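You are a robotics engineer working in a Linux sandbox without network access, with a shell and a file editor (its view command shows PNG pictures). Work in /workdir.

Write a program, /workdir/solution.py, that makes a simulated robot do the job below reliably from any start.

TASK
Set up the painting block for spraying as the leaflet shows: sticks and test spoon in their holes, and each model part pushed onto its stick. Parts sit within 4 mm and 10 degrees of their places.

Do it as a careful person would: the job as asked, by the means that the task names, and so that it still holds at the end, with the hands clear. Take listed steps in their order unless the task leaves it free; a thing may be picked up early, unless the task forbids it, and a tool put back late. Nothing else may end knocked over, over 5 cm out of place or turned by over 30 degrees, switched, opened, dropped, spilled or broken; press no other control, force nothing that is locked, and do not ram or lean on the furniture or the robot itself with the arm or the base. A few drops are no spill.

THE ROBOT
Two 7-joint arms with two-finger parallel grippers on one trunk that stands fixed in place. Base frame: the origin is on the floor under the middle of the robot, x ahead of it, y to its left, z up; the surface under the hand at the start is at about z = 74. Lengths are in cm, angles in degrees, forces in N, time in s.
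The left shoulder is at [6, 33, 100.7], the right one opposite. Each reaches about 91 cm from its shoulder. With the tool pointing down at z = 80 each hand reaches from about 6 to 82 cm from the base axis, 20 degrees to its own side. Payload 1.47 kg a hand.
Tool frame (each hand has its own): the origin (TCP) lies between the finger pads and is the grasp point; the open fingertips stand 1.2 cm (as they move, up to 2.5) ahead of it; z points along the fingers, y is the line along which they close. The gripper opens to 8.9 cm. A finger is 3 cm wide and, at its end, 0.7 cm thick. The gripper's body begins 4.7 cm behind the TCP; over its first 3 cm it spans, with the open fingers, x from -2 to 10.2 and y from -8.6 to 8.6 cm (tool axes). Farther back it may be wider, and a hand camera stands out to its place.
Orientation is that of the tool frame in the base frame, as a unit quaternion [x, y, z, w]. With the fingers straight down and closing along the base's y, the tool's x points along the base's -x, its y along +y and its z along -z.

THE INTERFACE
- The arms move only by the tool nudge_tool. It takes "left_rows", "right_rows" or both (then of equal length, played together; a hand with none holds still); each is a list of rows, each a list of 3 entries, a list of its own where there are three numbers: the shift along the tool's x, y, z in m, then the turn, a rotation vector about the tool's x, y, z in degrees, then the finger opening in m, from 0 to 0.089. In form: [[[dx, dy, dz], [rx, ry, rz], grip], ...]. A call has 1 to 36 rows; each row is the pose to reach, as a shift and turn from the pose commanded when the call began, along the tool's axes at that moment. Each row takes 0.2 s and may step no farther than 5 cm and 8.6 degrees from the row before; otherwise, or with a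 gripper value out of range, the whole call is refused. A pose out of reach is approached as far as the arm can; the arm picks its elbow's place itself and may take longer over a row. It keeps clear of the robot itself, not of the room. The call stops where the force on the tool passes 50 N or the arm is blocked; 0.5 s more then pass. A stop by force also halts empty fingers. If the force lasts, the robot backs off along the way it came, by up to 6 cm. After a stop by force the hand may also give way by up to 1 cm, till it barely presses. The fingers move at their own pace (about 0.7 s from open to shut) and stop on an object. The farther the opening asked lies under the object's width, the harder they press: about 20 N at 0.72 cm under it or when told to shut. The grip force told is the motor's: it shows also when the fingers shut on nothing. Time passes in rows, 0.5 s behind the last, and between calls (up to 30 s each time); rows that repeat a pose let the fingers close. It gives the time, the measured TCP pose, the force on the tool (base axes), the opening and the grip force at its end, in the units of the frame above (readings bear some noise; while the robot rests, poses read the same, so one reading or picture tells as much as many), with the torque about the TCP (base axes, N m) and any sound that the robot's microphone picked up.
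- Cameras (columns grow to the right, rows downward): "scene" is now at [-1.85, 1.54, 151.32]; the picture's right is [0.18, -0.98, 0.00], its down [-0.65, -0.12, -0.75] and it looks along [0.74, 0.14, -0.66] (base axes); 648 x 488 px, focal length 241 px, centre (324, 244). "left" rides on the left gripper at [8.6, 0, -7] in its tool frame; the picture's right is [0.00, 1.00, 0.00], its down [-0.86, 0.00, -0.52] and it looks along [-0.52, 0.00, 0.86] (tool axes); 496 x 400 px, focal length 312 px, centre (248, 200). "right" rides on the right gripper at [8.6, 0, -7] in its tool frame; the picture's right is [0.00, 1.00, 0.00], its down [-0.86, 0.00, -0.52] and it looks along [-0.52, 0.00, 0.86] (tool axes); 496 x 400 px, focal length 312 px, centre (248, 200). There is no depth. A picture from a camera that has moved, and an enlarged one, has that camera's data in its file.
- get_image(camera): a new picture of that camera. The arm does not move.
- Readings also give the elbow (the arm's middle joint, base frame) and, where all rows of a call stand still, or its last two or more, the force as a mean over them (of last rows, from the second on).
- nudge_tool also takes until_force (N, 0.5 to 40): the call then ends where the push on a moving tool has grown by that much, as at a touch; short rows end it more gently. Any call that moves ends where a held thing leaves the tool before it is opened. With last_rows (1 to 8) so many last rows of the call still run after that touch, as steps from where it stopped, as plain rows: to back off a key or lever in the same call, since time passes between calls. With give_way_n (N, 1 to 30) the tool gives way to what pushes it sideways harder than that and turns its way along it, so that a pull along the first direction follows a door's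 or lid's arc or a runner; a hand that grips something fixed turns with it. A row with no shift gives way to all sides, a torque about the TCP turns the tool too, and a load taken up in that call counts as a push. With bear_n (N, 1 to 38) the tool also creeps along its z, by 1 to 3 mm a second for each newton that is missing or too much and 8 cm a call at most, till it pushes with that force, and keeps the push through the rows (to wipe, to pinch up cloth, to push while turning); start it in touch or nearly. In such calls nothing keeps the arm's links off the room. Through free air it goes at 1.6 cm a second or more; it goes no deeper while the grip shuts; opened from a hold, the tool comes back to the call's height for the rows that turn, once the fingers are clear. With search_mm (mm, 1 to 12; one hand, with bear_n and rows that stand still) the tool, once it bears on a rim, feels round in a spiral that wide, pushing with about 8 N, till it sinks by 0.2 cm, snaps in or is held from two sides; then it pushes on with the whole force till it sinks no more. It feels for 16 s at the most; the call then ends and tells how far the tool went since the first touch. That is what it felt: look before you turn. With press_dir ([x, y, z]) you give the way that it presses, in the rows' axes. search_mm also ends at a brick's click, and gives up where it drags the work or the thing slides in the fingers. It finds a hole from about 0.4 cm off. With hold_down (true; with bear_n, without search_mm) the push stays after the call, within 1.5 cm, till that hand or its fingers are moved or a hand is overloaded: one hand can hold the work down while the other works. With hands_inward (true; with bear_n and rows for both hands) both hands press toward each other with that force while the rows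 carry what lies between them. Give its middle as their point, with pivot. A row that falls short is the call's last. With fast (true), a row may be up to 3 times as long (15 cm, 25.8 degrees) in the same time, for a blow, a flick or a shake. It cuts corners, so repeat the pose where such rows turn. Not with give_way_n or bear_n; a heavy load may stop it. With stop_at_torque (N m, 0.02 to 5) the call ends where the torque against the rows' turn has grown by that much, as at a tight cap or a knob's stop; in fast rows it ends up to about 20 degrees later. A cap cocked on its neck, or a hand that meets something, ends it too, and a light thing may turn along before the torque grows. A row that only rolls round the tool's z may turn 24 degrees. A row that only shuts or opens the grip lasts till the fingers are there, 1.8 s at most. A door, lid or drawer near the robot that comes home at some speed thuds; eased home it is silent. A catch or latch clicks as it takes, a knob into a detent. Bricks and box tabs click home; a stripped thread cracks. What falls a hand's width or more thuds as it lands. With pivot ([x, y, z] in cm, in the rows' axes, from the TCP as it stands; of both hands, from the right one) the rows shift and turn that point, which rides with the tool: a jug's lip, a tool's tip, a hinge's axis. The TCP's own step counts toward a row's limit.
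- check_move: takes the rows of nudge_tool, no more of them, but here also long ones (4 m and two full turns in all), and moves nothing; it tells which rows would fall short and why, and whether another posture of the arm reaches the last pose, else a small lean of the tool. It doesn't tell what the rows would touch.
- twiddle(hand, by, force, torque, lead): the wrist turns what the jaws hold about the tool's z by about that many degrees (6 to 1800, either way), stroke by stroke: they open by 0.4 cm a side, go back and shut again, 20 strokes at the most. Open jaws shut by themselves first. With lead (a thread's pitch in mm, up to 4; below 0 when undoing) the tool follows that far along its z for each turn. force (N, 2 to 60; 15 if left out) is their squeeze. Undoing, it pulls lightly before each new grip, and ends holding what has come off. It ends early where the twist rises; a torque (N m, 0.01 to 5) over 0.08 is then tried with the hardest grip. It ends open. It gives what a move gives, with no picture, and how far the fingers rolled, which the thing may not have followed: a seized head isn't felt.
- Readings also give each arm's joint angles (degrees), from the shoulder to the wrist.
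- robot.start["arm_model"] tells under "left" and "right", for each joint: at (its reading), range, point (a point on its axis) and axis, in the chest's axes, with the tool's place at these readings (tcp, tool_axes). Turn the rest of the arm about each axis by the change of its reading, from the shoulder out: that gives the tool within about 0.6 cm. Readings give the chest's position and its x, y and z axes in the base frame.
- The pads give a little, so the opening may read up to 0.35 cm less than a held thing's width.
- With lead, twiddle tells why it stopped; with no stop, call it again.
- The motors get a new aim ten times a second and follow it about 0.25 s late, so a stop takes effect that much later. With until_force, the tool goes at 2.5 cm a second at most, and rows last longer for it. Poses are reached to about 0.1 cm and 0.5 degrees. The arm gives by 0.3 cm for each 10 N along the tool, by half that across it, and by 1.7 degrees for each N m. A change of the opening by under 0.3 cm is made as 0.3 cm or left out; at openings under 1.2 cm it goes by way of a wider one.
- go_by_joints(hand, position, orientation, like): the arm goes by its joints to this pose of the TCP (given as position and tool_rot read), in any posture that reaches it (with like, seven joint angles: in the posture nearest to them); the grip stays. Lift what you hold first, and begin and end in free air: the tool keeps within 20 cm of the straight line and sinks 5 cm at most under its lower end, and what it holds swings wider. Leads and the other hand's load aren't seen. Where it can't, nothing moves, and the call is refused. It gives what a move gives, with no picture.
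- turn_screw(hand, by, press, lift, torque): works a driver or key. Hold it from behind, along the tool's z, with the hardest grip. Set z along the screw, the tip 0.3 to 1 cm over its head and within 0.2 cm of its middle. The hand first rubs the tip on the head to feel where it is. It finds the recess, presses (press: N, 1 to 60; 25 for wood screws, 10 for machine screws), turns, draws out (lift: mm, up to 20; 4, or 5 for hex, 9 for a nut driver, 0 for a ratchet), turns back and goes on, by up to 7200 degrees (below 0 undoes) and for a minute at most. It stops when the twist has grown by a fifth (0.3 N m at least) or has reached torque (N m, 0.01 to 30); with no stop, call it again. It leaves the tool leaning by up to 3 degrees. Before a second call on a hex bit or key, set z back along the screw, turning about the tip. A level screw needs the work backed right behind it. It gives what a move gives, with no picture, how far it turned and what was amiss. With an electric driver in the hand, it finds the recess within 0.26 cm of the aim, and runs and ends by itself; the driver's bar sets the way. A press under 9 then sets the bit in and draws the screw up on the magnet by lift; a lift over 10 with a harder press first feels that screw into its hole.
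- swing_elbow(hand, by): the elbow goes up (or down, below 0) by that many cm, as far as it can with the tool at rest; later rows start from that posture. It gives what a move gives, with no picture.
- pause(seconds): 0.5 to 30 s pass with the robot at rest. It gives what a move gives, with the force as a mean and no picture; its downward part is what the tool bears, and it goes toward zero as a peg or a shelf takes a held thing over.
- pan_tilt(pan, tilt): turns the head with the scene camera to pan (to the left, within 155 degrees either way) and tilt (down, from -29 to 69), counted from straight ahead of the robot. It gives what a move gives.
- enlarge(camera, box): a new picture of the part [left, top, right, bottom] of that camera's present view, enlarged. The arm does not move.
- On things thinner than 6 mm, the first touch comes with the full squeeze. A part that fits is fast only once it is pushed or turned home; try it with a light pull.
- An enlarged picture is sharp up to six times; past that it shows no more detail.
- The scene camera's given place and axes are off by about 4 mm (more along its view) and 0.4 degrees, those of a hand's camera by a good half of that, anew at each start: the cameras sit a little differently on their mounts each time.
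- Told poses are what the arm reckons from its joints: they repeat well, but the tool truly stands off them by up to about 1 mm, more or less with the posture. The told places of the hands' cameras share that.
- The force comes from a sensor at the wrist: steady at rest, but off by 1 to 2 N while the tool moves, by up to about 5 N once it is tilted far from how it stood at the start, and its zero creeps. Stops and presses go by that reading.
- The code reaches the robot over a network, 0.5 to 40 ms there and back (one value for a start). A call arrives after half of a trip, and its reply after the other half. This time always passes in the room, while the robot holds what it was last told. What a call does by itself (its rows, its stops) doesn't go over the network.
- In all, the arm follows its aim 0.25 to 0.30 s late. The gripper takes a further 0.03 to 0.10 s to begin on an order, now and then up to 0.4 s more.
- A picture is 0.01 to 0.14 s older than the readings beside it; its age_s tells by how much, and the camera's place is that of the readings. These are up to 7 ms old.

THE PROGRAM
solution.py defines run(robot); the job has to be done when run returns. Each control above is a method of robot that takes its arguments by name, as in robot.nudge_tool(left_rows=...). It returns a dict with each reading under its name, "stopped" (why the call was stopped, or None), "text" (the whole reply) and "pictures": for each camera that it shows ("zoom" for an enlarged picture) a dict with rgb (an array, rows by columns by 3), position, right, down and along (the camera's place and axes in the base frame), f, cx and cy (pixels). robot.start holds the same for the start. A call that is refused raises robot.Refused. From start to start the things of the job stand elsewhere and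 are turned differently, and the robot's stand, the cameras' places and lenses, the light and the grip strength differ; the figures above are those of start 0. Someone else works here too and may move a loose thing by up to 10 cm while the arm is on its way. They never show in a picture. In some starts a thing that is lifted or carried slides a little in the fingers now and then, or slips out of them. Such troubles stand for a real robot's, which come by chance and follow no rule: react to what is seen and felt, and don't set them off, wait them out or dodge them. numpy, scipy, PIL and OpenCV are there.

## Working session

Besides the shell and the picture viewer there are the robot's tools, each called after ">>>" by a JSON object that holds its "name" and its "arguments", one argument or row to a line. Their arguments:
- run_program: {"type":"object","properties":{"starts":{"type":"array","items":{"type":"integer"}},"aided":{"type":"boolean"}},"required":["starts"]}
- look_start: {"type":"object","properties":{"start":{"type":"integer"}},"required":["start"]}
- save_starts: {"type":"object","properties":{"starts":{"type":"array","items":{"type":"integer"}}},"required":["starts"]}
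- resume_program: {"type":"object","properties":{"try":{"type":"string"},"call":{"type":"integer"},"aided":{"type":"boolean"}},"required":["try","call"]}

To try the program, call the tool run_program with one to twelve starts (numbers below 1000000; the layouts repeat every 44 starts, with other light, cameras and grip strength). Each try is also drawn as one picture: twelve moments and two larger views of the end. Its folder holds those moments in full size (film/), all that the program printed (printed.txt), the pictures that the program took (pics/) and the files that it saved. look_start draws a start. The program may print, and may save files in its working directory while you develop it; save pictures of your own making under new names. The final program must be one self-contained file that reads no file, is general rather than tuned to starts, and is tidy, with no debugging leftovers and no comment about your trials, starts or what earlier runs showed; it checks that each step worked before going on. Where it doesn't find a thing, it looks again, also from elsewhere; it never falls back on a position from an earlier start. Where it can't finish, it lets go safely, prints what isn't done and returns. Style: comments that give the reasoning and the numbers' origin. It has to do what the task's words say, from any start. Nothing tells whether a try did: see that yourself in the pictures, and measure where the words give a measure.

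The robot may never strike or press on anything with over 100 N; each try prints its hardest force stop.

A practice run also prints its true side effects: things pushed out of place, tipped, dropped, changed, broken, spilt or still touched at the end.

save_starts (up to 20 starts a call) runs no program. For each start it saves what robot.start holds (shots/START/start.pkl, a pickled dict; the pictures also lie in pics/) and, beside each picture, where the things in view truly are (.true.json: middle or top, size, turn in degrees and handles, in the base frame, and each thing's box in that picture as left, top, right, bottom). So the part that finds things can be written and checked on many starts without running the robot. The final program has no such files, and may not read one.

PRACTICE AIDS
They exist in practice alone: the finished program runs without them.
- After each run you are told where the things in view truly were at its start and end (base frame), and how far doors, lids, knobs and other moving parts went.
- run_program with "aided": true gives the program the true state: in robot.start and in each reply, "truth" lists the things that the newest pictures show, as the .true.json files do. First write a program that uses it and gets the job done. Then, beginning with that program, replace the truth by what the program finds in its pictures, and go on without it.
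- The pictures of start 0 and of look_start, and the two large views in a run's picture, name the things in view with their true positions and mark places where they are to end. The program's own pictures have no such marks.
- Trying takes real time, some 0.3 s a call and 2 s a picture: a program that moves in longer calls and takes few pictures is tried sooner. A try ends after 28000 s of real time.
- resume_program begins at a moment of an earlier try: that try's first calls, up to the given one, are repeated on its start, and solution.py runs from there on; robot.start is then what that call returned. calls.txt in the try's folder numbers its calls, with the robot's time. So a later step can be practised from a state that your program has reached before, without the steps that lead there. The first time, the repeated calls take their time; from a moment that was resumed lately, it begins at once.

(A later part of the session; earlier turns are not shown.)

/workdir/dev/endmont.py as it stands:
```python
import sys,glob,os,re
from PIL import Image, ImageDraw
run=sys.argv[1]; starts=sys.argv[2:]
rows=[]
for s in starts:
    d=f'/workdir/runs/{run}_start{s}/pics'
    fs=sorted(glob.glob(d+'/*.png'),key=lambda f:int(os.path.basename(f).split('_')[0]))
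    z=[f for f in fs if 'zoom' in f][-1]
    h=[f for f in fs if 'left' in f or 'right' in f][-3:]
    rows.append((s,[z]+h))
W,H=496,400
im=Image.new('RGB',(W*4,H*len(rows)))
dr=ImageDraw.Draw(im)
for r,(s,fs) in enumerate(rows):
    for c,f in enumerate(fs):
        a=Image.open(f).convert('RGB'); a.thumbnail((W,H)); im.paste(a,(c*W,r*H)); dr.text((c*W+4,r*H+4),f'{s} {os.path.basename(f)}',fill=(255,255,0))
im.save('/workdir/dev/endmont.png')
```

View /workdir/dev/m.png

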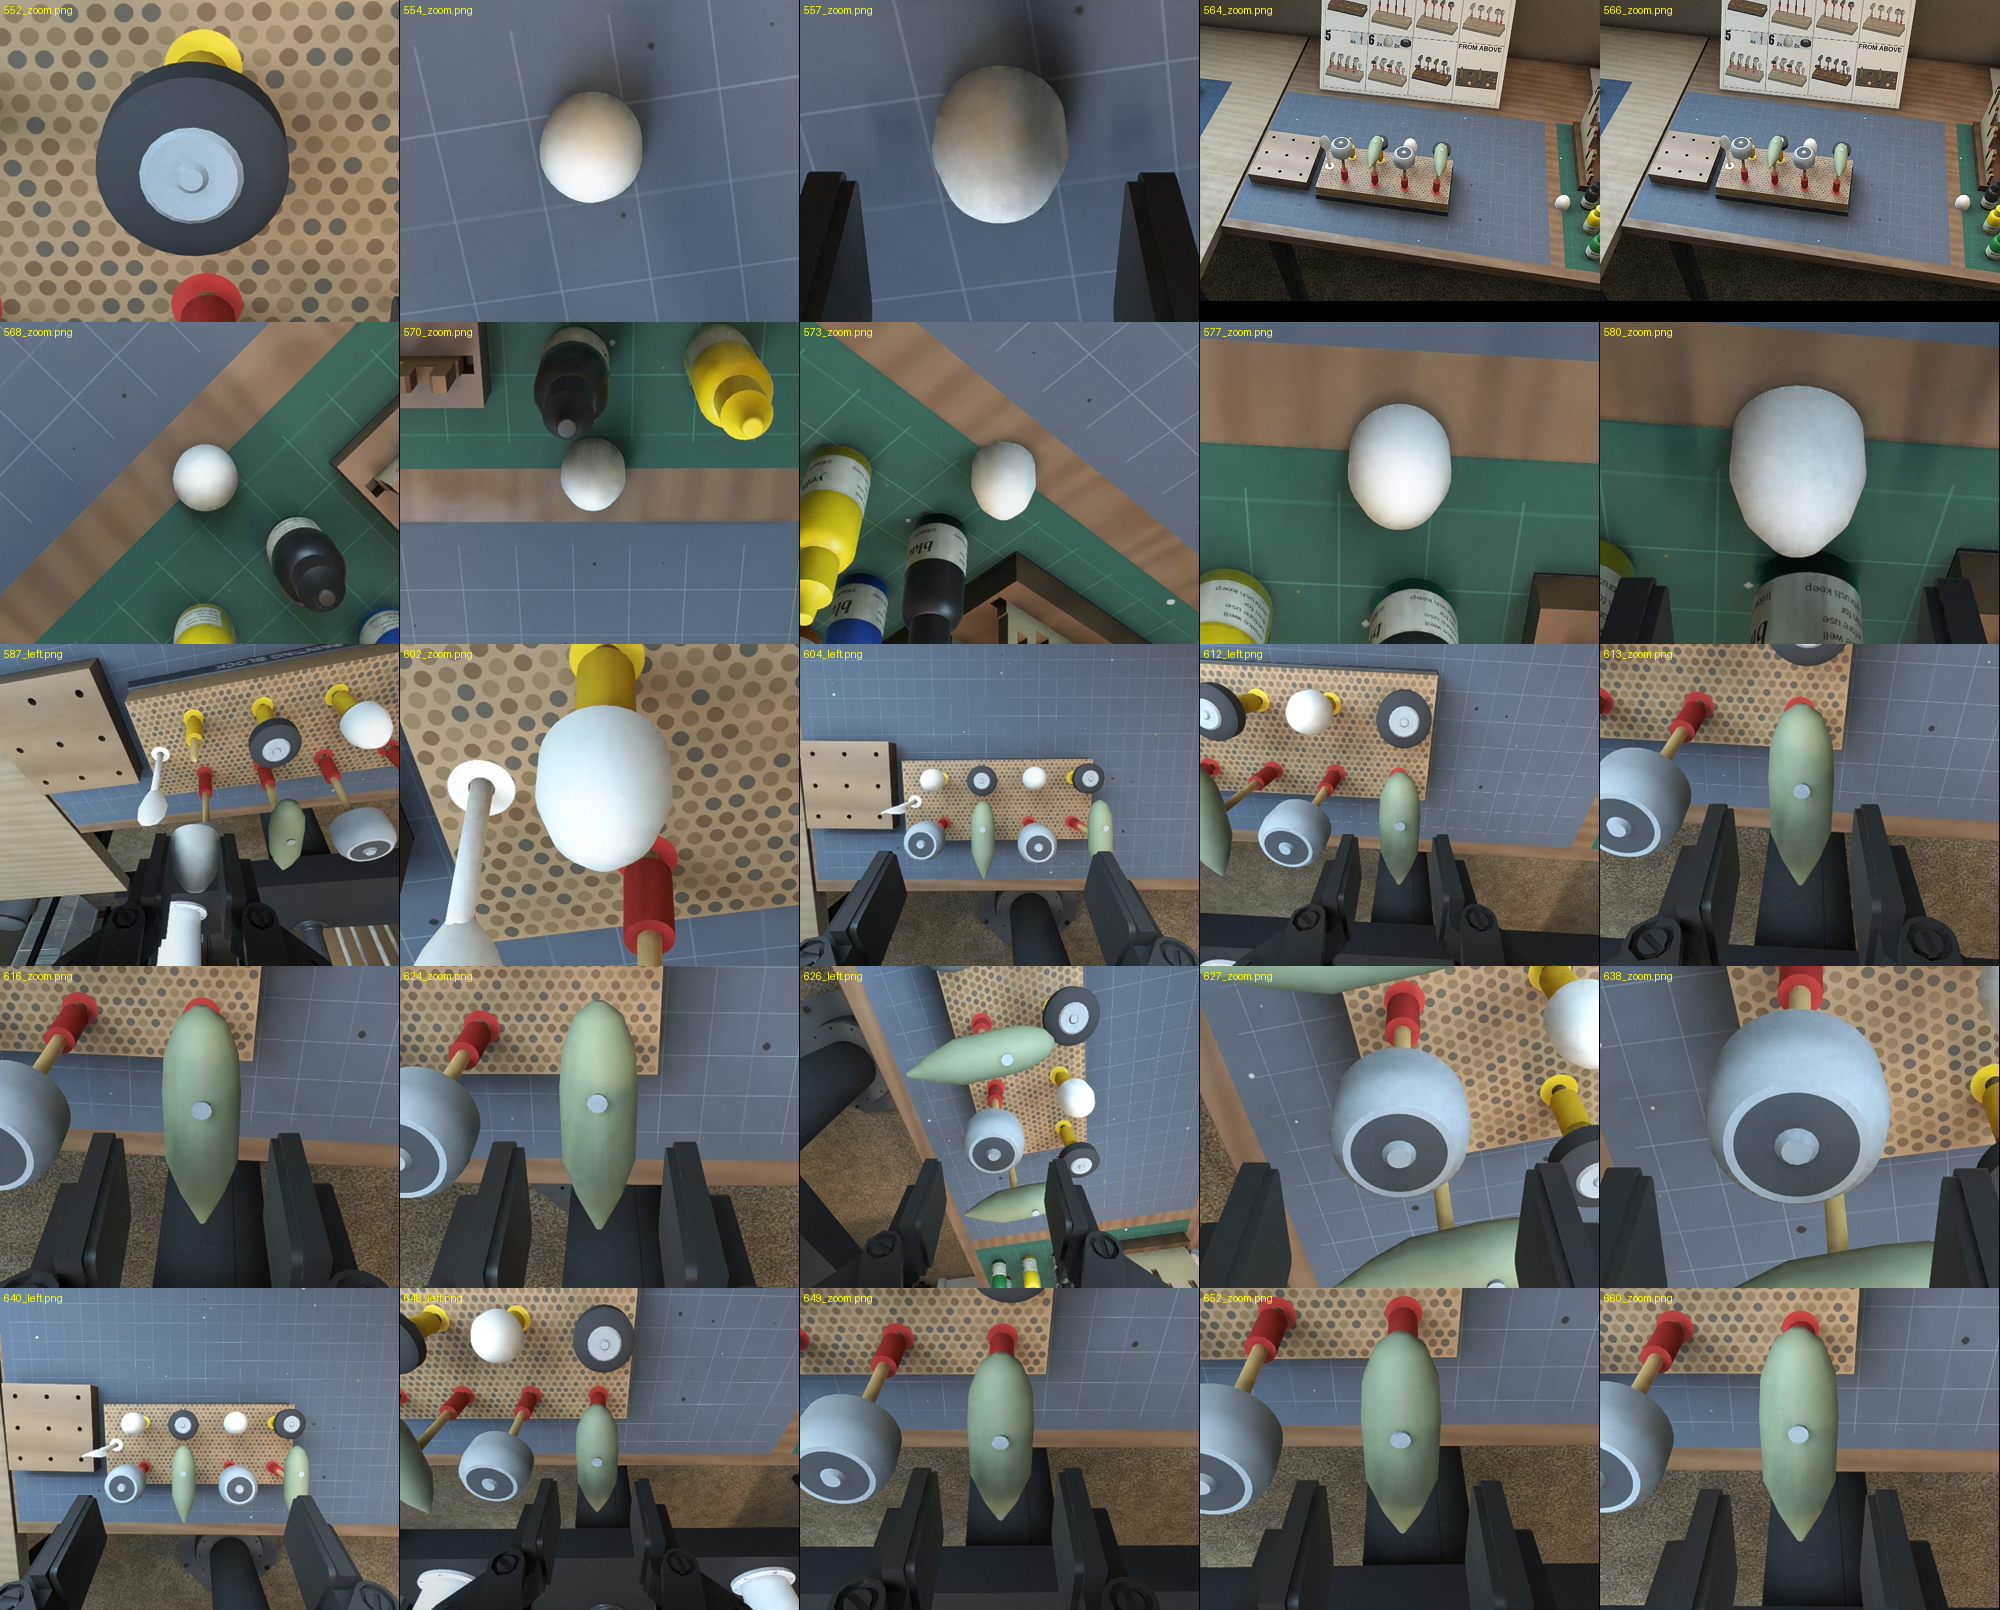

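>>> {"name": "run_program", "arguments": {
  "starts": [36,37,38,39,40,41,42,43]
}}

```text
start 36: the program ran to its end; ended at 897 s after 529 calls; force stops 0; side effects: none; picture: runs/033_start36/film.png
truly, at the start (base frame, cm): painting block middle [51.4, 21.0, 75.8], turned -92.0 degrees; short painting stick middle [48.1, 47.9, 78.8], turned -90.0 degrees; model wheel middle [54.4, 1.7, 74.7], turned 5.0 degrees; short painting stick middle [48.1, 43.7, 78.9], turned -90.0 degrees; model spinner middle [39.7, 15.6, 75.4], turned 23.0 degrees; short painting stick middle [48.1, 39.4, 78.9], turned -90.0 degrees; model wheel middle [59.3, -3.8, 74.7], turned -179.0 degrees; short painting stick middle [52.4, 48.0, 78.9], turned -90.0 degrees; model spinner middle [63.6, 25.9, 75.4], turned 173.0 degrees; tall painting stick middle [52.4, 39.3, 80.8], turned -90.0 degrees; primed drop tank middle [45.7, 1.7, 75.1], turned 175.0 degrees; tall painting stick middle [56.7, 47.9, 80.8], turned -90.0 degrees; round cowling middle [36.2, 21.4, 75.1], turned 64.0 degrees; tall painting stick middle [56.7, 43.6, 80.8], turned -90.0 degrees; primed drop tank middle [48.5, -8.1, 75.1], turned 162.0 degrees; tall painting stick middle [56.7, 39.3, 80.8], turned -90.0 degrees
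truly, at the end (base frame, cm): painting block middle [51.4, 21.0, 75.8], turned -92.0 degrees; short painting stick middle [48.3, 19.4, 79.0], turned -42.0 degrees; model wheel middle [48.5, 31.0, 82.8], turned 103.0 degrees; short painting stick middle [48.5, 25.3, 79.0], turned -179.0 degrees; model spinner middle [48.6, 25.3, 83.2], turned 147.0 degrees; short painting stick middle [48.6, 31.0, 79.0], turned -177.0 degrees; model wheel middle [48.3, 19.4, 82.8], turned -37.0 degrees; short painting stick middle [48.1, 13.7, 79.0], turned -172.0 degrees; model spinner middle [48.2, 13.8, 83.2], turned -151.0 degrees; tall painting stick middle [54.2, 19.2, 81.0], turned -91.0 degrees; primed drop tank middle [54.5, 30.7, 86.9], turned -1.0 degrees; tall painting stick middle [54.3, 13.4, 81.0], turned 158.0 degrees; round cowling middle [54.4, 13.3, 86.9], turned 178.0 degrees; tall painting stick middle [54.5, 30.8, 81.0], turned -93.0 degrees; primed drop tank middle [54.1, 19.1, 86.9], turned -2.0 degrees; tall painting stick middle [54.5, 25.0, 81.0], turned 17.0 degrees
Everything is in its place.

start 37: the program ran to its end; ended at 1145 s after 661 calls; force stops 0; side effects: none; picture: runs/033_start37/film.png
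truly, at the start (base frame, cm): painting block middle [63.4, 4.9, 75.8], turned -92.0 degrees; short painting stick middle [47.4, 31.7, 78.8], turned -83.0 degrees; model wheel middle [74.4, -0.1, 74.7], turned -53.0 degrees; short painting stick middle [47.9, 27.5, 78.9], turned -83.0 degrees; model spinner middle [71.1, -22.7, 75.4], turned -99.0 degrees; short painting stick middle [48.4, 23.2, 78.9], turned -83.0 degrees; model wheel middle [49.2, -24.6, 74.7], turned 66.0 degrees; short painting stick middle [51.7, 32.2, 78.9], turned -83.0 degrees; model spinner middle [44.4, -6.1, 75.4], turned 127.0 degrees; tall painting stick middle [52.6, 23.6, 80.8], turned -83.0 degrees; primed drop tank middle [59.8, -18.2, 75.1], turned -131.0 degrees; tall painting stick middle [55.9, 32.6, 80.8], turned -83.0 degrees; round cowling middle [74.1, -12.6, 75.1], turned -156.0 degrees; tall painting stick middle [56.4, 28.4, 80.8], turned -83.0 degrees; primed drop tank middle [58.7, -25.8, 75.1], turned 162.0 degrees; tall painting stick middle [56.9, 24.1, 80.8], turned -83.0 degrees
truly, at the end (base frame, cm): painting block middle [63.4, 4.9, 75.8], turned -92.0 degrees; short painting stick middle [60.3, 3.5, 79.0], turned -140.0 degrees; model wheel middle [60.2, 3.5, 82.8], turned 73.0 degrees; short painting stick middle [60.6, 9.2, 79.0], turned 9.0 degrees; model spinner middle [60.0, -2.5, 83.2], turned -71.0 degrees; short painting stick middle [60.8, 15.1, 79.0], turned -134.0 degrees; model wheel middle [60.8, 15.1, 82.8], turned 148.0 degrees; short painting stick middle [60.1, -2.4, 79.0], turned 19.0 degrees; model spinner middle [60.5, 9.1, 83.2], turned -113.0 degrees; tall painting stick middle [66.2, 3.2, 81.0], turned 133.0 degrees; primed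 drop tank middle [66.6, 15.0, 86.9], turned -2.0 degrees; tall painting stick middle [66.0, -2.7, 81.0], turned -110.0 degrees; round cowling middle [65.9, -2.7, 86.9], turned -23.0 degrees; tall painting stick middle [66.7, 14.9, 81.0], turned -105.0 degrees; primed drop tank middle [66.2, 3.1, 86.9], turned -2.0 degrees; tall painting stick middle [66.7, 8.9, 81.0], turned 16.0 degrees
Trouble: the wheel is not where it should be.
Everything is in its place.

start 38: the program ran to its end; ended at 995 s after 547 calls; force stops 0; side effects: none; picture: runs/033_start38/film.png
truly, at the start (base frame, cm): painting block middle [64.2, 7.6, 75.8], turned -91.0 degrees; short painting stick middle [57.0, 32.6, 78.8], turned -88.0 degrees; model wheel middle [47.3, 4.9, 74.7], turned -154.0 degrees; short painting stick middle [57.1, 28.3, 78.9], turned -88.0 degrees; model spinner middle [65.1, -8.9, 75.4], turned -156.0 degrees; short painting stick middle [57.3, 24.0, 78.9], turned -88.0 degrees; model wheel middle [50.0, -18.9, 74.7], turned 46.0 degrees; short painting stick middle [61.3, 32.8, 78.9], turned -88.0 degrees; model spinner middle [67.1, -16.2, 75.4], turned 70.0 degrees; tall painting stick middle [61.5, 24.1, 80.8], turned -88.0 degrees; primed drop tank middle [49.0, 16.7, 75.1], turned 172.0 degrees; tall painting stick middle [65.5, 32.8, 80.8], turned -88.0 degrees; round cowling middle [58.4, -18.3, 75.1], turned -160.0 degrees; tall painting stick middle [65.7, 28.5, 80.8], turned -88.0 degrees; primed drop tank middle [84.3, -24.6, 75.1], turned -133.0 degrees; tall painting stick middle [65.8, 24.2, 80.8], turned -88.0 degrees
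truly, at the end (base frame, cm): painting block middle [64.2, 7.6, 75.8], turned -91.0 degrees; short painting stick middle [61.1, 6.0, 79.0], turned -47.0 degrees; model wheel middle [61.4, 17.7, 82.8], turned -16.0 degrees; short painting stick middle [61.4, 11.8, 79.0], turned 31.0 degrees; model spinner middle [61.1, 0.1, 83.2], turned 104.0 degrees; short painting stick middle [61.4, 17.7, 79.0], turned -133.0 degrees; model wheel middle [61.1, 5.9, 82.8], turned 96.0 degrees; short painting stick middle [61.1, 0.2, 79.0], turned -168.0 degrees; model spinner middle [61.4, 11.8, 83.2], turned 148.0 degrees; tall painting stick middle [67.1, 5.8, 81.0], turned 47.0 degrees; primed drop tank middle [67.3, 17.7, 86.9], turned -1.0 degrees; tall painting stick middle [66.9, 0.1, 81.0], turned -113.0 degrees; round cowling middle [67.5, 11.8, 86.9], turned 143.0 degrees; tall painting stick middle [67.4, 17.6, 81.0], turned -91.0 degrees; primed drop tank middle [67.1, 5.7, 86.9], turned -1.0 degrees; tall painting stick middle [67.4, 11.8, 81.0], turned 16.0 degrees
Everything is in its place.

start 39: the program ran to its end; ended at 1337 s after 659 calls; force stops 0; side effects: none; picture: runs/033_start39/film.png
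truly, at the start (base frame, cm): painting block middle [43.8, 21.0, 75.8], turned -90.0 degrees; short painting stick middle [38.5, 46.8, 78.8], turned -97.0 degrees; model wheel middle [24.8, 27.7, 74.7], turned 134.0 degrees; short painting stick middle [38.1, 42.6, 78.9], turned -97.0 degrees; model spinner middle [28.6, 13.2, 75.4], turned -59.0 degrees; short painting stick middle [37.6, 38.3, 78.9], turned -97.0 degrees; model wheel middle [49.1, -0.3, 74.7], turned 52.0 degrees; short painting stick middle [42.8, 46.3, 78.9], turned -97.0 degrees; model spinner middle [26.2, -6.7, 75.4], turned -165.0 degrees; tall painting stick middle [41.8, 37.7, 80.8], turned -97.0 degrees; primed drop tank middle [44.5, -7.6, 75.1], turned -163.0 degrees; tall painting stick middle [47.0, 45.8, 80.8], turned -97.0 degrees; round cowling middle [54.7, 22.3, 75.1], turned 50.0 degrees; tall painting stick middle [46.5, 41.5, 80.8], turned -97.0 degrees; primed drop tank middle [31.4, 19.7, 75.1], turned -148.0 degrees; tall painting stick middle [46.0, 37.2, 80.8], turned -97.0 degrees
truly, at the end (base frame, cm): painting block middle [43.8, 21.0, 75.8], turned -90.0 degrees; short painting stick middle [40.9, 19.4, 79.1], turned 70.0 degrees; model wheel middle [24.8, 27.7, 74.7], turned 134.0 degrees; short painting stick middle [40.8, 13.6, 79.0], turned 128.0 degrees; model spinner middle [40.8, 13.5, 83.2], turned -23.0 degrees; short painting stick middle [40.7, 25.3, 79.0], turned -177.0 degrees; model wheel middle [40.8, 31.1, 82.8], turned -166.0 degrees; short painting stick middle [40.8, 31.1, 79.0], turned 150.0 degrees; model spinner middle [40.7, 25.3, 83.2], turned 157.0 degrees; tall painting stick middle [46.7, 19.4, 81.0], turned -90.0 degrees; primed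 drop tank middle [46.6, 31.2, 86.9], turned 0.0 degrees; tall painting stick middle [46.9, 13.6, 81.0], turned 160.0 degrees; round cowling middle [46.9, 13.5, 86.9], turned 19.0 degrees; tall painting stick middle [46.7, 31.1, 81.0], turned -95.0 degrees; primed drop tank middle [46.7, 19.4, 86.9], turned 0.0 degrees; tall painting stick middle [46.7, 25.3, 81.0], turned 18.0 degrees
Trouble: the cowling has left the fingers.
Trouble: it found no way there; nothing moved.
Trouble: it found no way there; nothing moved.
Trouble: it found no way there; nothing moved.
Trouble: it found no way there; nothing moved.
Trouble: it found no way there; nothing moved.
Trouble: it found no way there; nothing moved.
Trouble: it found no way there; nothing moved.
Trouble: it found no way there; nothing moved.
Trouble: it found no way there; nothing moved.
Trouble: it found no way there; nothing moved.
Trouble: it found no way there; nothing moved.
Trouble: it found no way there; nothing moved.
Trouble: it found no way there; nothing moved.
Trouble: it found no way there; nothing moved.
Trouble: it found no way there; nothing moved.
Not in place: wheel 2.

start 40: the program ran to its end; ended at 1346 s after 674 calls; force stops 0; side effects: none; picture: runs/033_start40/film.png
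truly, at the start (base frame, cm): painting block middle [67.4, 1.4, 75.8], turned -89.0 degrees; short painting stick middle [70.5, 30.2, 78.8], turned -81.0 degrees; model wheel middle [65.3, -23.3, 74.7], turned 55.0 degrees; short painting stick middle [71.2, 26.0, 78.9], turned -81.0 degrees; model spinner middle [70.6, -16.3, 75.4], turned 42.0 degrees; short painting stick middle [71.9, 21.7, 78.9], turned -81.0 degrees; model wheel middle [50.3, 4.5, 74.7], turned -96.0 degrees; short painting stick middle [74.7, 30.9, 78.9], turned -81.0 degrees; model spinner middle [64.0, -16.9, 75.4], turned -18.0 degrees; tall painting stick middle [76.1, 22.3, 80.8], turned -81.0 degrees; primed drop tank middle [56.7, -0.8, 75.1], turned 69.0 degrees; tall painting stick middle [79.0, 31.5, 80.8], turned -81.0 degrees; round cowling middle [53.5, -21.4, 75.1], turned -84.0 degrees; tall painting stick middle [79.7, 27.3, 80.8], turned -81.0 degrees; primed drop tank middle [77.0, 3.7, 75.1], turned 99.0 degrees; tall painting stick middle [80.4, 23.0, 80.8], turned -81.0 degrees
truly, at the end (base frame, cm): painting block middle [67.4, 1.4, 75.8], turned -89.0 degrees; short painting stick middle [64.5, -0.3, 79.0], turned -43.0 degrees; model wheel middle [64.6, -0.3, 82.8], turned 6.0 degrees; short painting stick middle [64.4, 5.7, 79.0], turned 19.0 degrees; model spinner middle [64.6, -6.1, 83.2], turned 135.0 degrees; short painting stick middle [64.2, 11.5, 79.0], turned -130.0 degrees; model wheel middle [64.2, 11.5, 82.8], turned 167.0 degrees; short painting stick middle [64.6, -6.1, 79.0], turned 0.0 degrees; model spinner middle [64.4, 5.8, 83.2], turned -127.0 degrees; tall painting stick middle [70.6, -6.0, 81.0], turned -59.0 degrees; primed drop tank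 middle [70.2, -0.3, 86.9], turned 1.0 degrees; tall painting stick middle [70.1, 11.4, 81.0], turned -147.0 degrees; round cowling middle [70.7, -6.1, 86.9], turned 53.0 degrees; tall painting stick middle [70.4, 5.6, 81.0], turned -130.0 degrees; primed drop tank middle [70.1, 11.3, 86.9], turned 1.0 degrees; tall painting stick middle [70.3, -0.2, 81.0], turned -160.0 degrees
Trouble: the wheel has left the fingers.
Everything is in its place.

start 41: the program ran to its end; ended at 971 s after 543 calls; force stops 0; side effects: none; picture: runs/033_start41/film.png
truly, at the start (base frame, cm): painting block middle [64.2, 14.1, 75.8], turned -91.0 degrees; short painting stick middle [47.6, 39.8, 78.8], turned -87.0 degrees; model wheel middle [45.1, 22.8, 74.7], turned -37.0 degrees; short painting stick middle [47.8, 35.5, 78.9], turned -87.0 degrees; model spinner middle [44.7, -11.9, 75.4], turned -143.0 degrees; short painting stick middle [48.0, 31.2, 78.9], turned -87.0 degrees; model wheel middle [44.0, 7.9, 74.7], turned 15.0 degrees; short painting stick middle [51.8, 40.1, 78.9], turned -87.0 degrees; model spinner middle [84.4, -5.1, 75.4], turned 69.0 degrees; tall painting stick middle [52.3, 31.4, 80.8], turned -87.0 degrees; primed drop tank middle [51.3, 2.1, 75.1], turned -109.0 degrees; tall painting stick middle [56.1, 40.2, 80.8], turned -87.0 degrees; round cowling middle [52.8, 20.1, 75.1], turned -98.0 degrees; tall painting stick middle [56.3, 35.9, 80.8], turned -87.0 degrees; primed drop tank middle [67.0, -5.5, 75.1], turned -23.0 degrees; tall painting stick middle [56.6, 31.6, 80.8], turned -87.0 degrees
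truly, at the end (base frame, cm): painting block middle [64.2, 14.1, 75.8], turned -91.0 degrees; short painting stick middle [61.2, 12.5, 79.0], turned -42.0 degrees; model wheel middle [61.2, 12.6, 82.8], turned 41.0 degrees; short painting stick middle [61.2, 18.2, 79.0], turned -15.0 degrees; model spinner middle [61.1, 18.2, 83.2], turned 8.0 degrees; short painting stick middle [61.3, 24.1, 79.0], turned -135.0 degrees; model wheel middle [61.2, 24.2, 82.8], turned 156.0 degrees; short painting stick middle [61.2, 6.7, 79.0], turned -152.0 degrees; model spinner middle [61.3, 6.8, 83.2], turned 5.0 degrees; tall painting stick middle [67.1, 12.4, 81.0], turned -89.0 degrees; primed drop tank middle [67.1, 23.8, 86.9], turned -1.0 degrees; tall painting stick middle [67.2, 6.5, 81.0], turned 161.0 degrees; round cowling middle [67.4, 18.1, 86.9], turned 33.0 degrees; tall painting stick middle [67.2, 24.0, 81.0], turned 91.0 degrees; primed drop tank middle [67.0, 12.4, 86.9], turned -1.0 degrees; tall painting stick middle [67.3, 18.2, 81.0], turned 18.0 degrees
Trouble: the cowling has left the fingers.
Everything is in its place.

start 42: the program ran to its end; ended at 1011 s after 553 calls; force stops 0; side effects: none; picture: runs/033_start42/film.png
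truly, at the start (base frame, cm): painting block middle [53.8, 21.0, 75.8], turned -90.0 degrees; short painting stick middle [48.0, 47.3, 78.8], turned -88.0 degrees; model wheel middle [43.0, 30.3, 74.7], turned 131.0 degrees; short painting stick middle [48.2, 43.0, 78.9], turned -88.0 degrees; model spinner middle [63.3, 5.5, 75.4], turned -135.0 degrees; short painting stick middle [48.4, 38.7, 78.9], turned -88.0 degrees; model wheel middle [42.5, 37.1, 74.7], turned 30.0 degrees; short painting stick middle [52.3, 47.5, 78.9], turned -88.0 degrees; model spinner middle [45.3, 25.0, 75.4], turned 92.0 degrees; tall painting stick middle [52.6, 38.8, 80.8], turned -88.0 degrees; primed drop tank middle [65.6, 31.2, 75.1], turned -99.0 degrees; tall painting stick middle [56.6, 47.5, 80.8], turned -88.0 degrees; round cowling middle [42.0, 19.2, 75.1], turned 170.0 degrees; tall painting stick middle [56.7, 43.2, 80.8], turned -88.0 degrees; primed drop tank middle [52.8, -0.1, 75.1], turned 15.0 degrees; tall painting stick middle [56.9, 38.9, 80.8], turned -88.0 degrees
truly, at the end (base frame, cm): painting block middle [53.8, 21.0, 75.8], turned -90.0 degrees; short painting stick middle [50.9, 19.3, 79.0], turned -41.0 degrees; model wheel middle [50.9, 19.3, 82.8], turned 80.0 degrees; short painting stick middle [50.8, 25.3, 79.0], turned -180.0 degrees; model spinner middle [50.7, 25.3, 83.2], turned -69.0 degrees; short painting stick middle [50.8, 31.0, 79.0], turned -157.0 degrees; model wheel middle [50.7, 31.0, 82.8], turned -8.0 degrees; short painting stick middle [50.8, 13.7, 79.0], turned -171.0 degrees; model spinner middle [50.7, 13.8, 83.2], turned 84.0 degrees; tall painting stick middle [56.7, 19.3, 81.0], turned -90.0 degrees; primed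 drop tank middle [56.6, 30.8, 86.9], turned 0.0 degrees; tall painting stick middle [56.7, 13.5, 81.0], turned 156.0 degrees; round cowling middle [56.7, 13.5, 86.9], turned -134.0 degrees; tall painting stick middle [56.7, 30.9, 81.0], turned -91.0 degrees; primed drop tank middle [56.6, 19.3, 86.9], turned 0.0 degrees; tall painting stick middle [56.7, 25.2, 81.0], turned 18.0 degrees
Trouble: the drop tank is not where it should be.
Everything is in its place.

start 43: the program ran to its end; ended at 998 s after 547 calls; force stops 0; side effects: none; picture: runs/033_start43/film.png
truly, at the start (base frame, cm): painting block middle [72.4, 14.9, 75.8], turned -101.0 degrees; short painting stick middle [62.3, 41.1, 78.8], turned -91.0 degrees; model wheel middle [67.3, -11.2, 74.7], turned -153.0 degrees; short painting stick middle [62.2, 36.9, 78.9], turned -91.0 degrees; model spinner middle [57.6, -2.4, 75.4], turned 139.0 degrees; short painting stick middle [62.1, 32.6, 78.9], turned -91.0 degrees; model wheel middle [54.3, -15.5, 74.7], turned -117.0 degrees; short painting stick middle [66.6, 41.0, 78.9], turned -91.0 degrees; model spinner middle [76.4, -3.0, 75.4], turned -63.0 degrees; tall painting stick middle [66.3, 32.3, 80.8], turned -91.0 degrees; primed drop tank middle [55.3, 24.4, 75.1], turned 132.0 degrees; tall painting stick middle [70.8, 40.8, 80.8], turned -91.0 degrees; round cowling middle [54.4, 12.6, 75.1], turned -80.0 degrees; tall painting stick middle [70.7, 36.5, 80.8], turned -91.0 degrees; primed drop tank middle [83.7, -12.3, 75.1], turned -62.0 degrees; tall painting stick middle [70.6, 32.2, 80.8], turned -91.0 degrees
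truly, at the end (base frame, cm): painting block middle [72.4, 14.9, 75.8], turned -101.0 degrees; short painting stick middle [69.1, 13.9, 79.0], turned -53.0 degrees; model wheel middle [69.0, 13.8, 82.8], turned -127.0 degrees; short painting stick middle [70.2, 19.5, 79.0], turned -22.0 degrees; model spinner middle [70.2, 19.4, 83.2], turned -103.0 degrees; short painting stick middle [71.3, 25.4, 79.0], turned 174.0 degrees; model wheel middle [71.2, 25.4, 82.8], turned -38.0 degrees; short painting stick middle [68.1, 8.1, 79.0], turned 180.0 degrees; model spinner middle [68.1, 8.1, 83.2], turned -122.0 degrees; tall painting stick middle [74.0, 7.1, 81.0], turned -48.0 degrees; primed drop tank middle [77.0, 24.0, 86.9], turned -11.0 degrees; tall painting stick middle [77.1, 24.1, 81.0], turned 168.0 degrees; round cowling middle [76.3, 18.5, 86.9], turned -29.0 degrees; tall painting stick middle [76.2, 18.5, 81.0], turned -175.0 degrees; primed drop tank middle [74.8, 12.7, 86.9], turned -11.0 degrees; tall painting stick middle [74.9, 12.7, 81.0], turned -68.0 degrees
Everything is in its place.
```

```bash
cd /workdir; python3 dev/endmont.py 033 36 37 38 39; cp dev/endmont.png dev/endmont_a.png; python3 dev/endmont.py 033 40 41 42 43; cp solution.py dev/final_v4.py; cp -r dev/src dev/src_v4
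```

```text
(no output)
```

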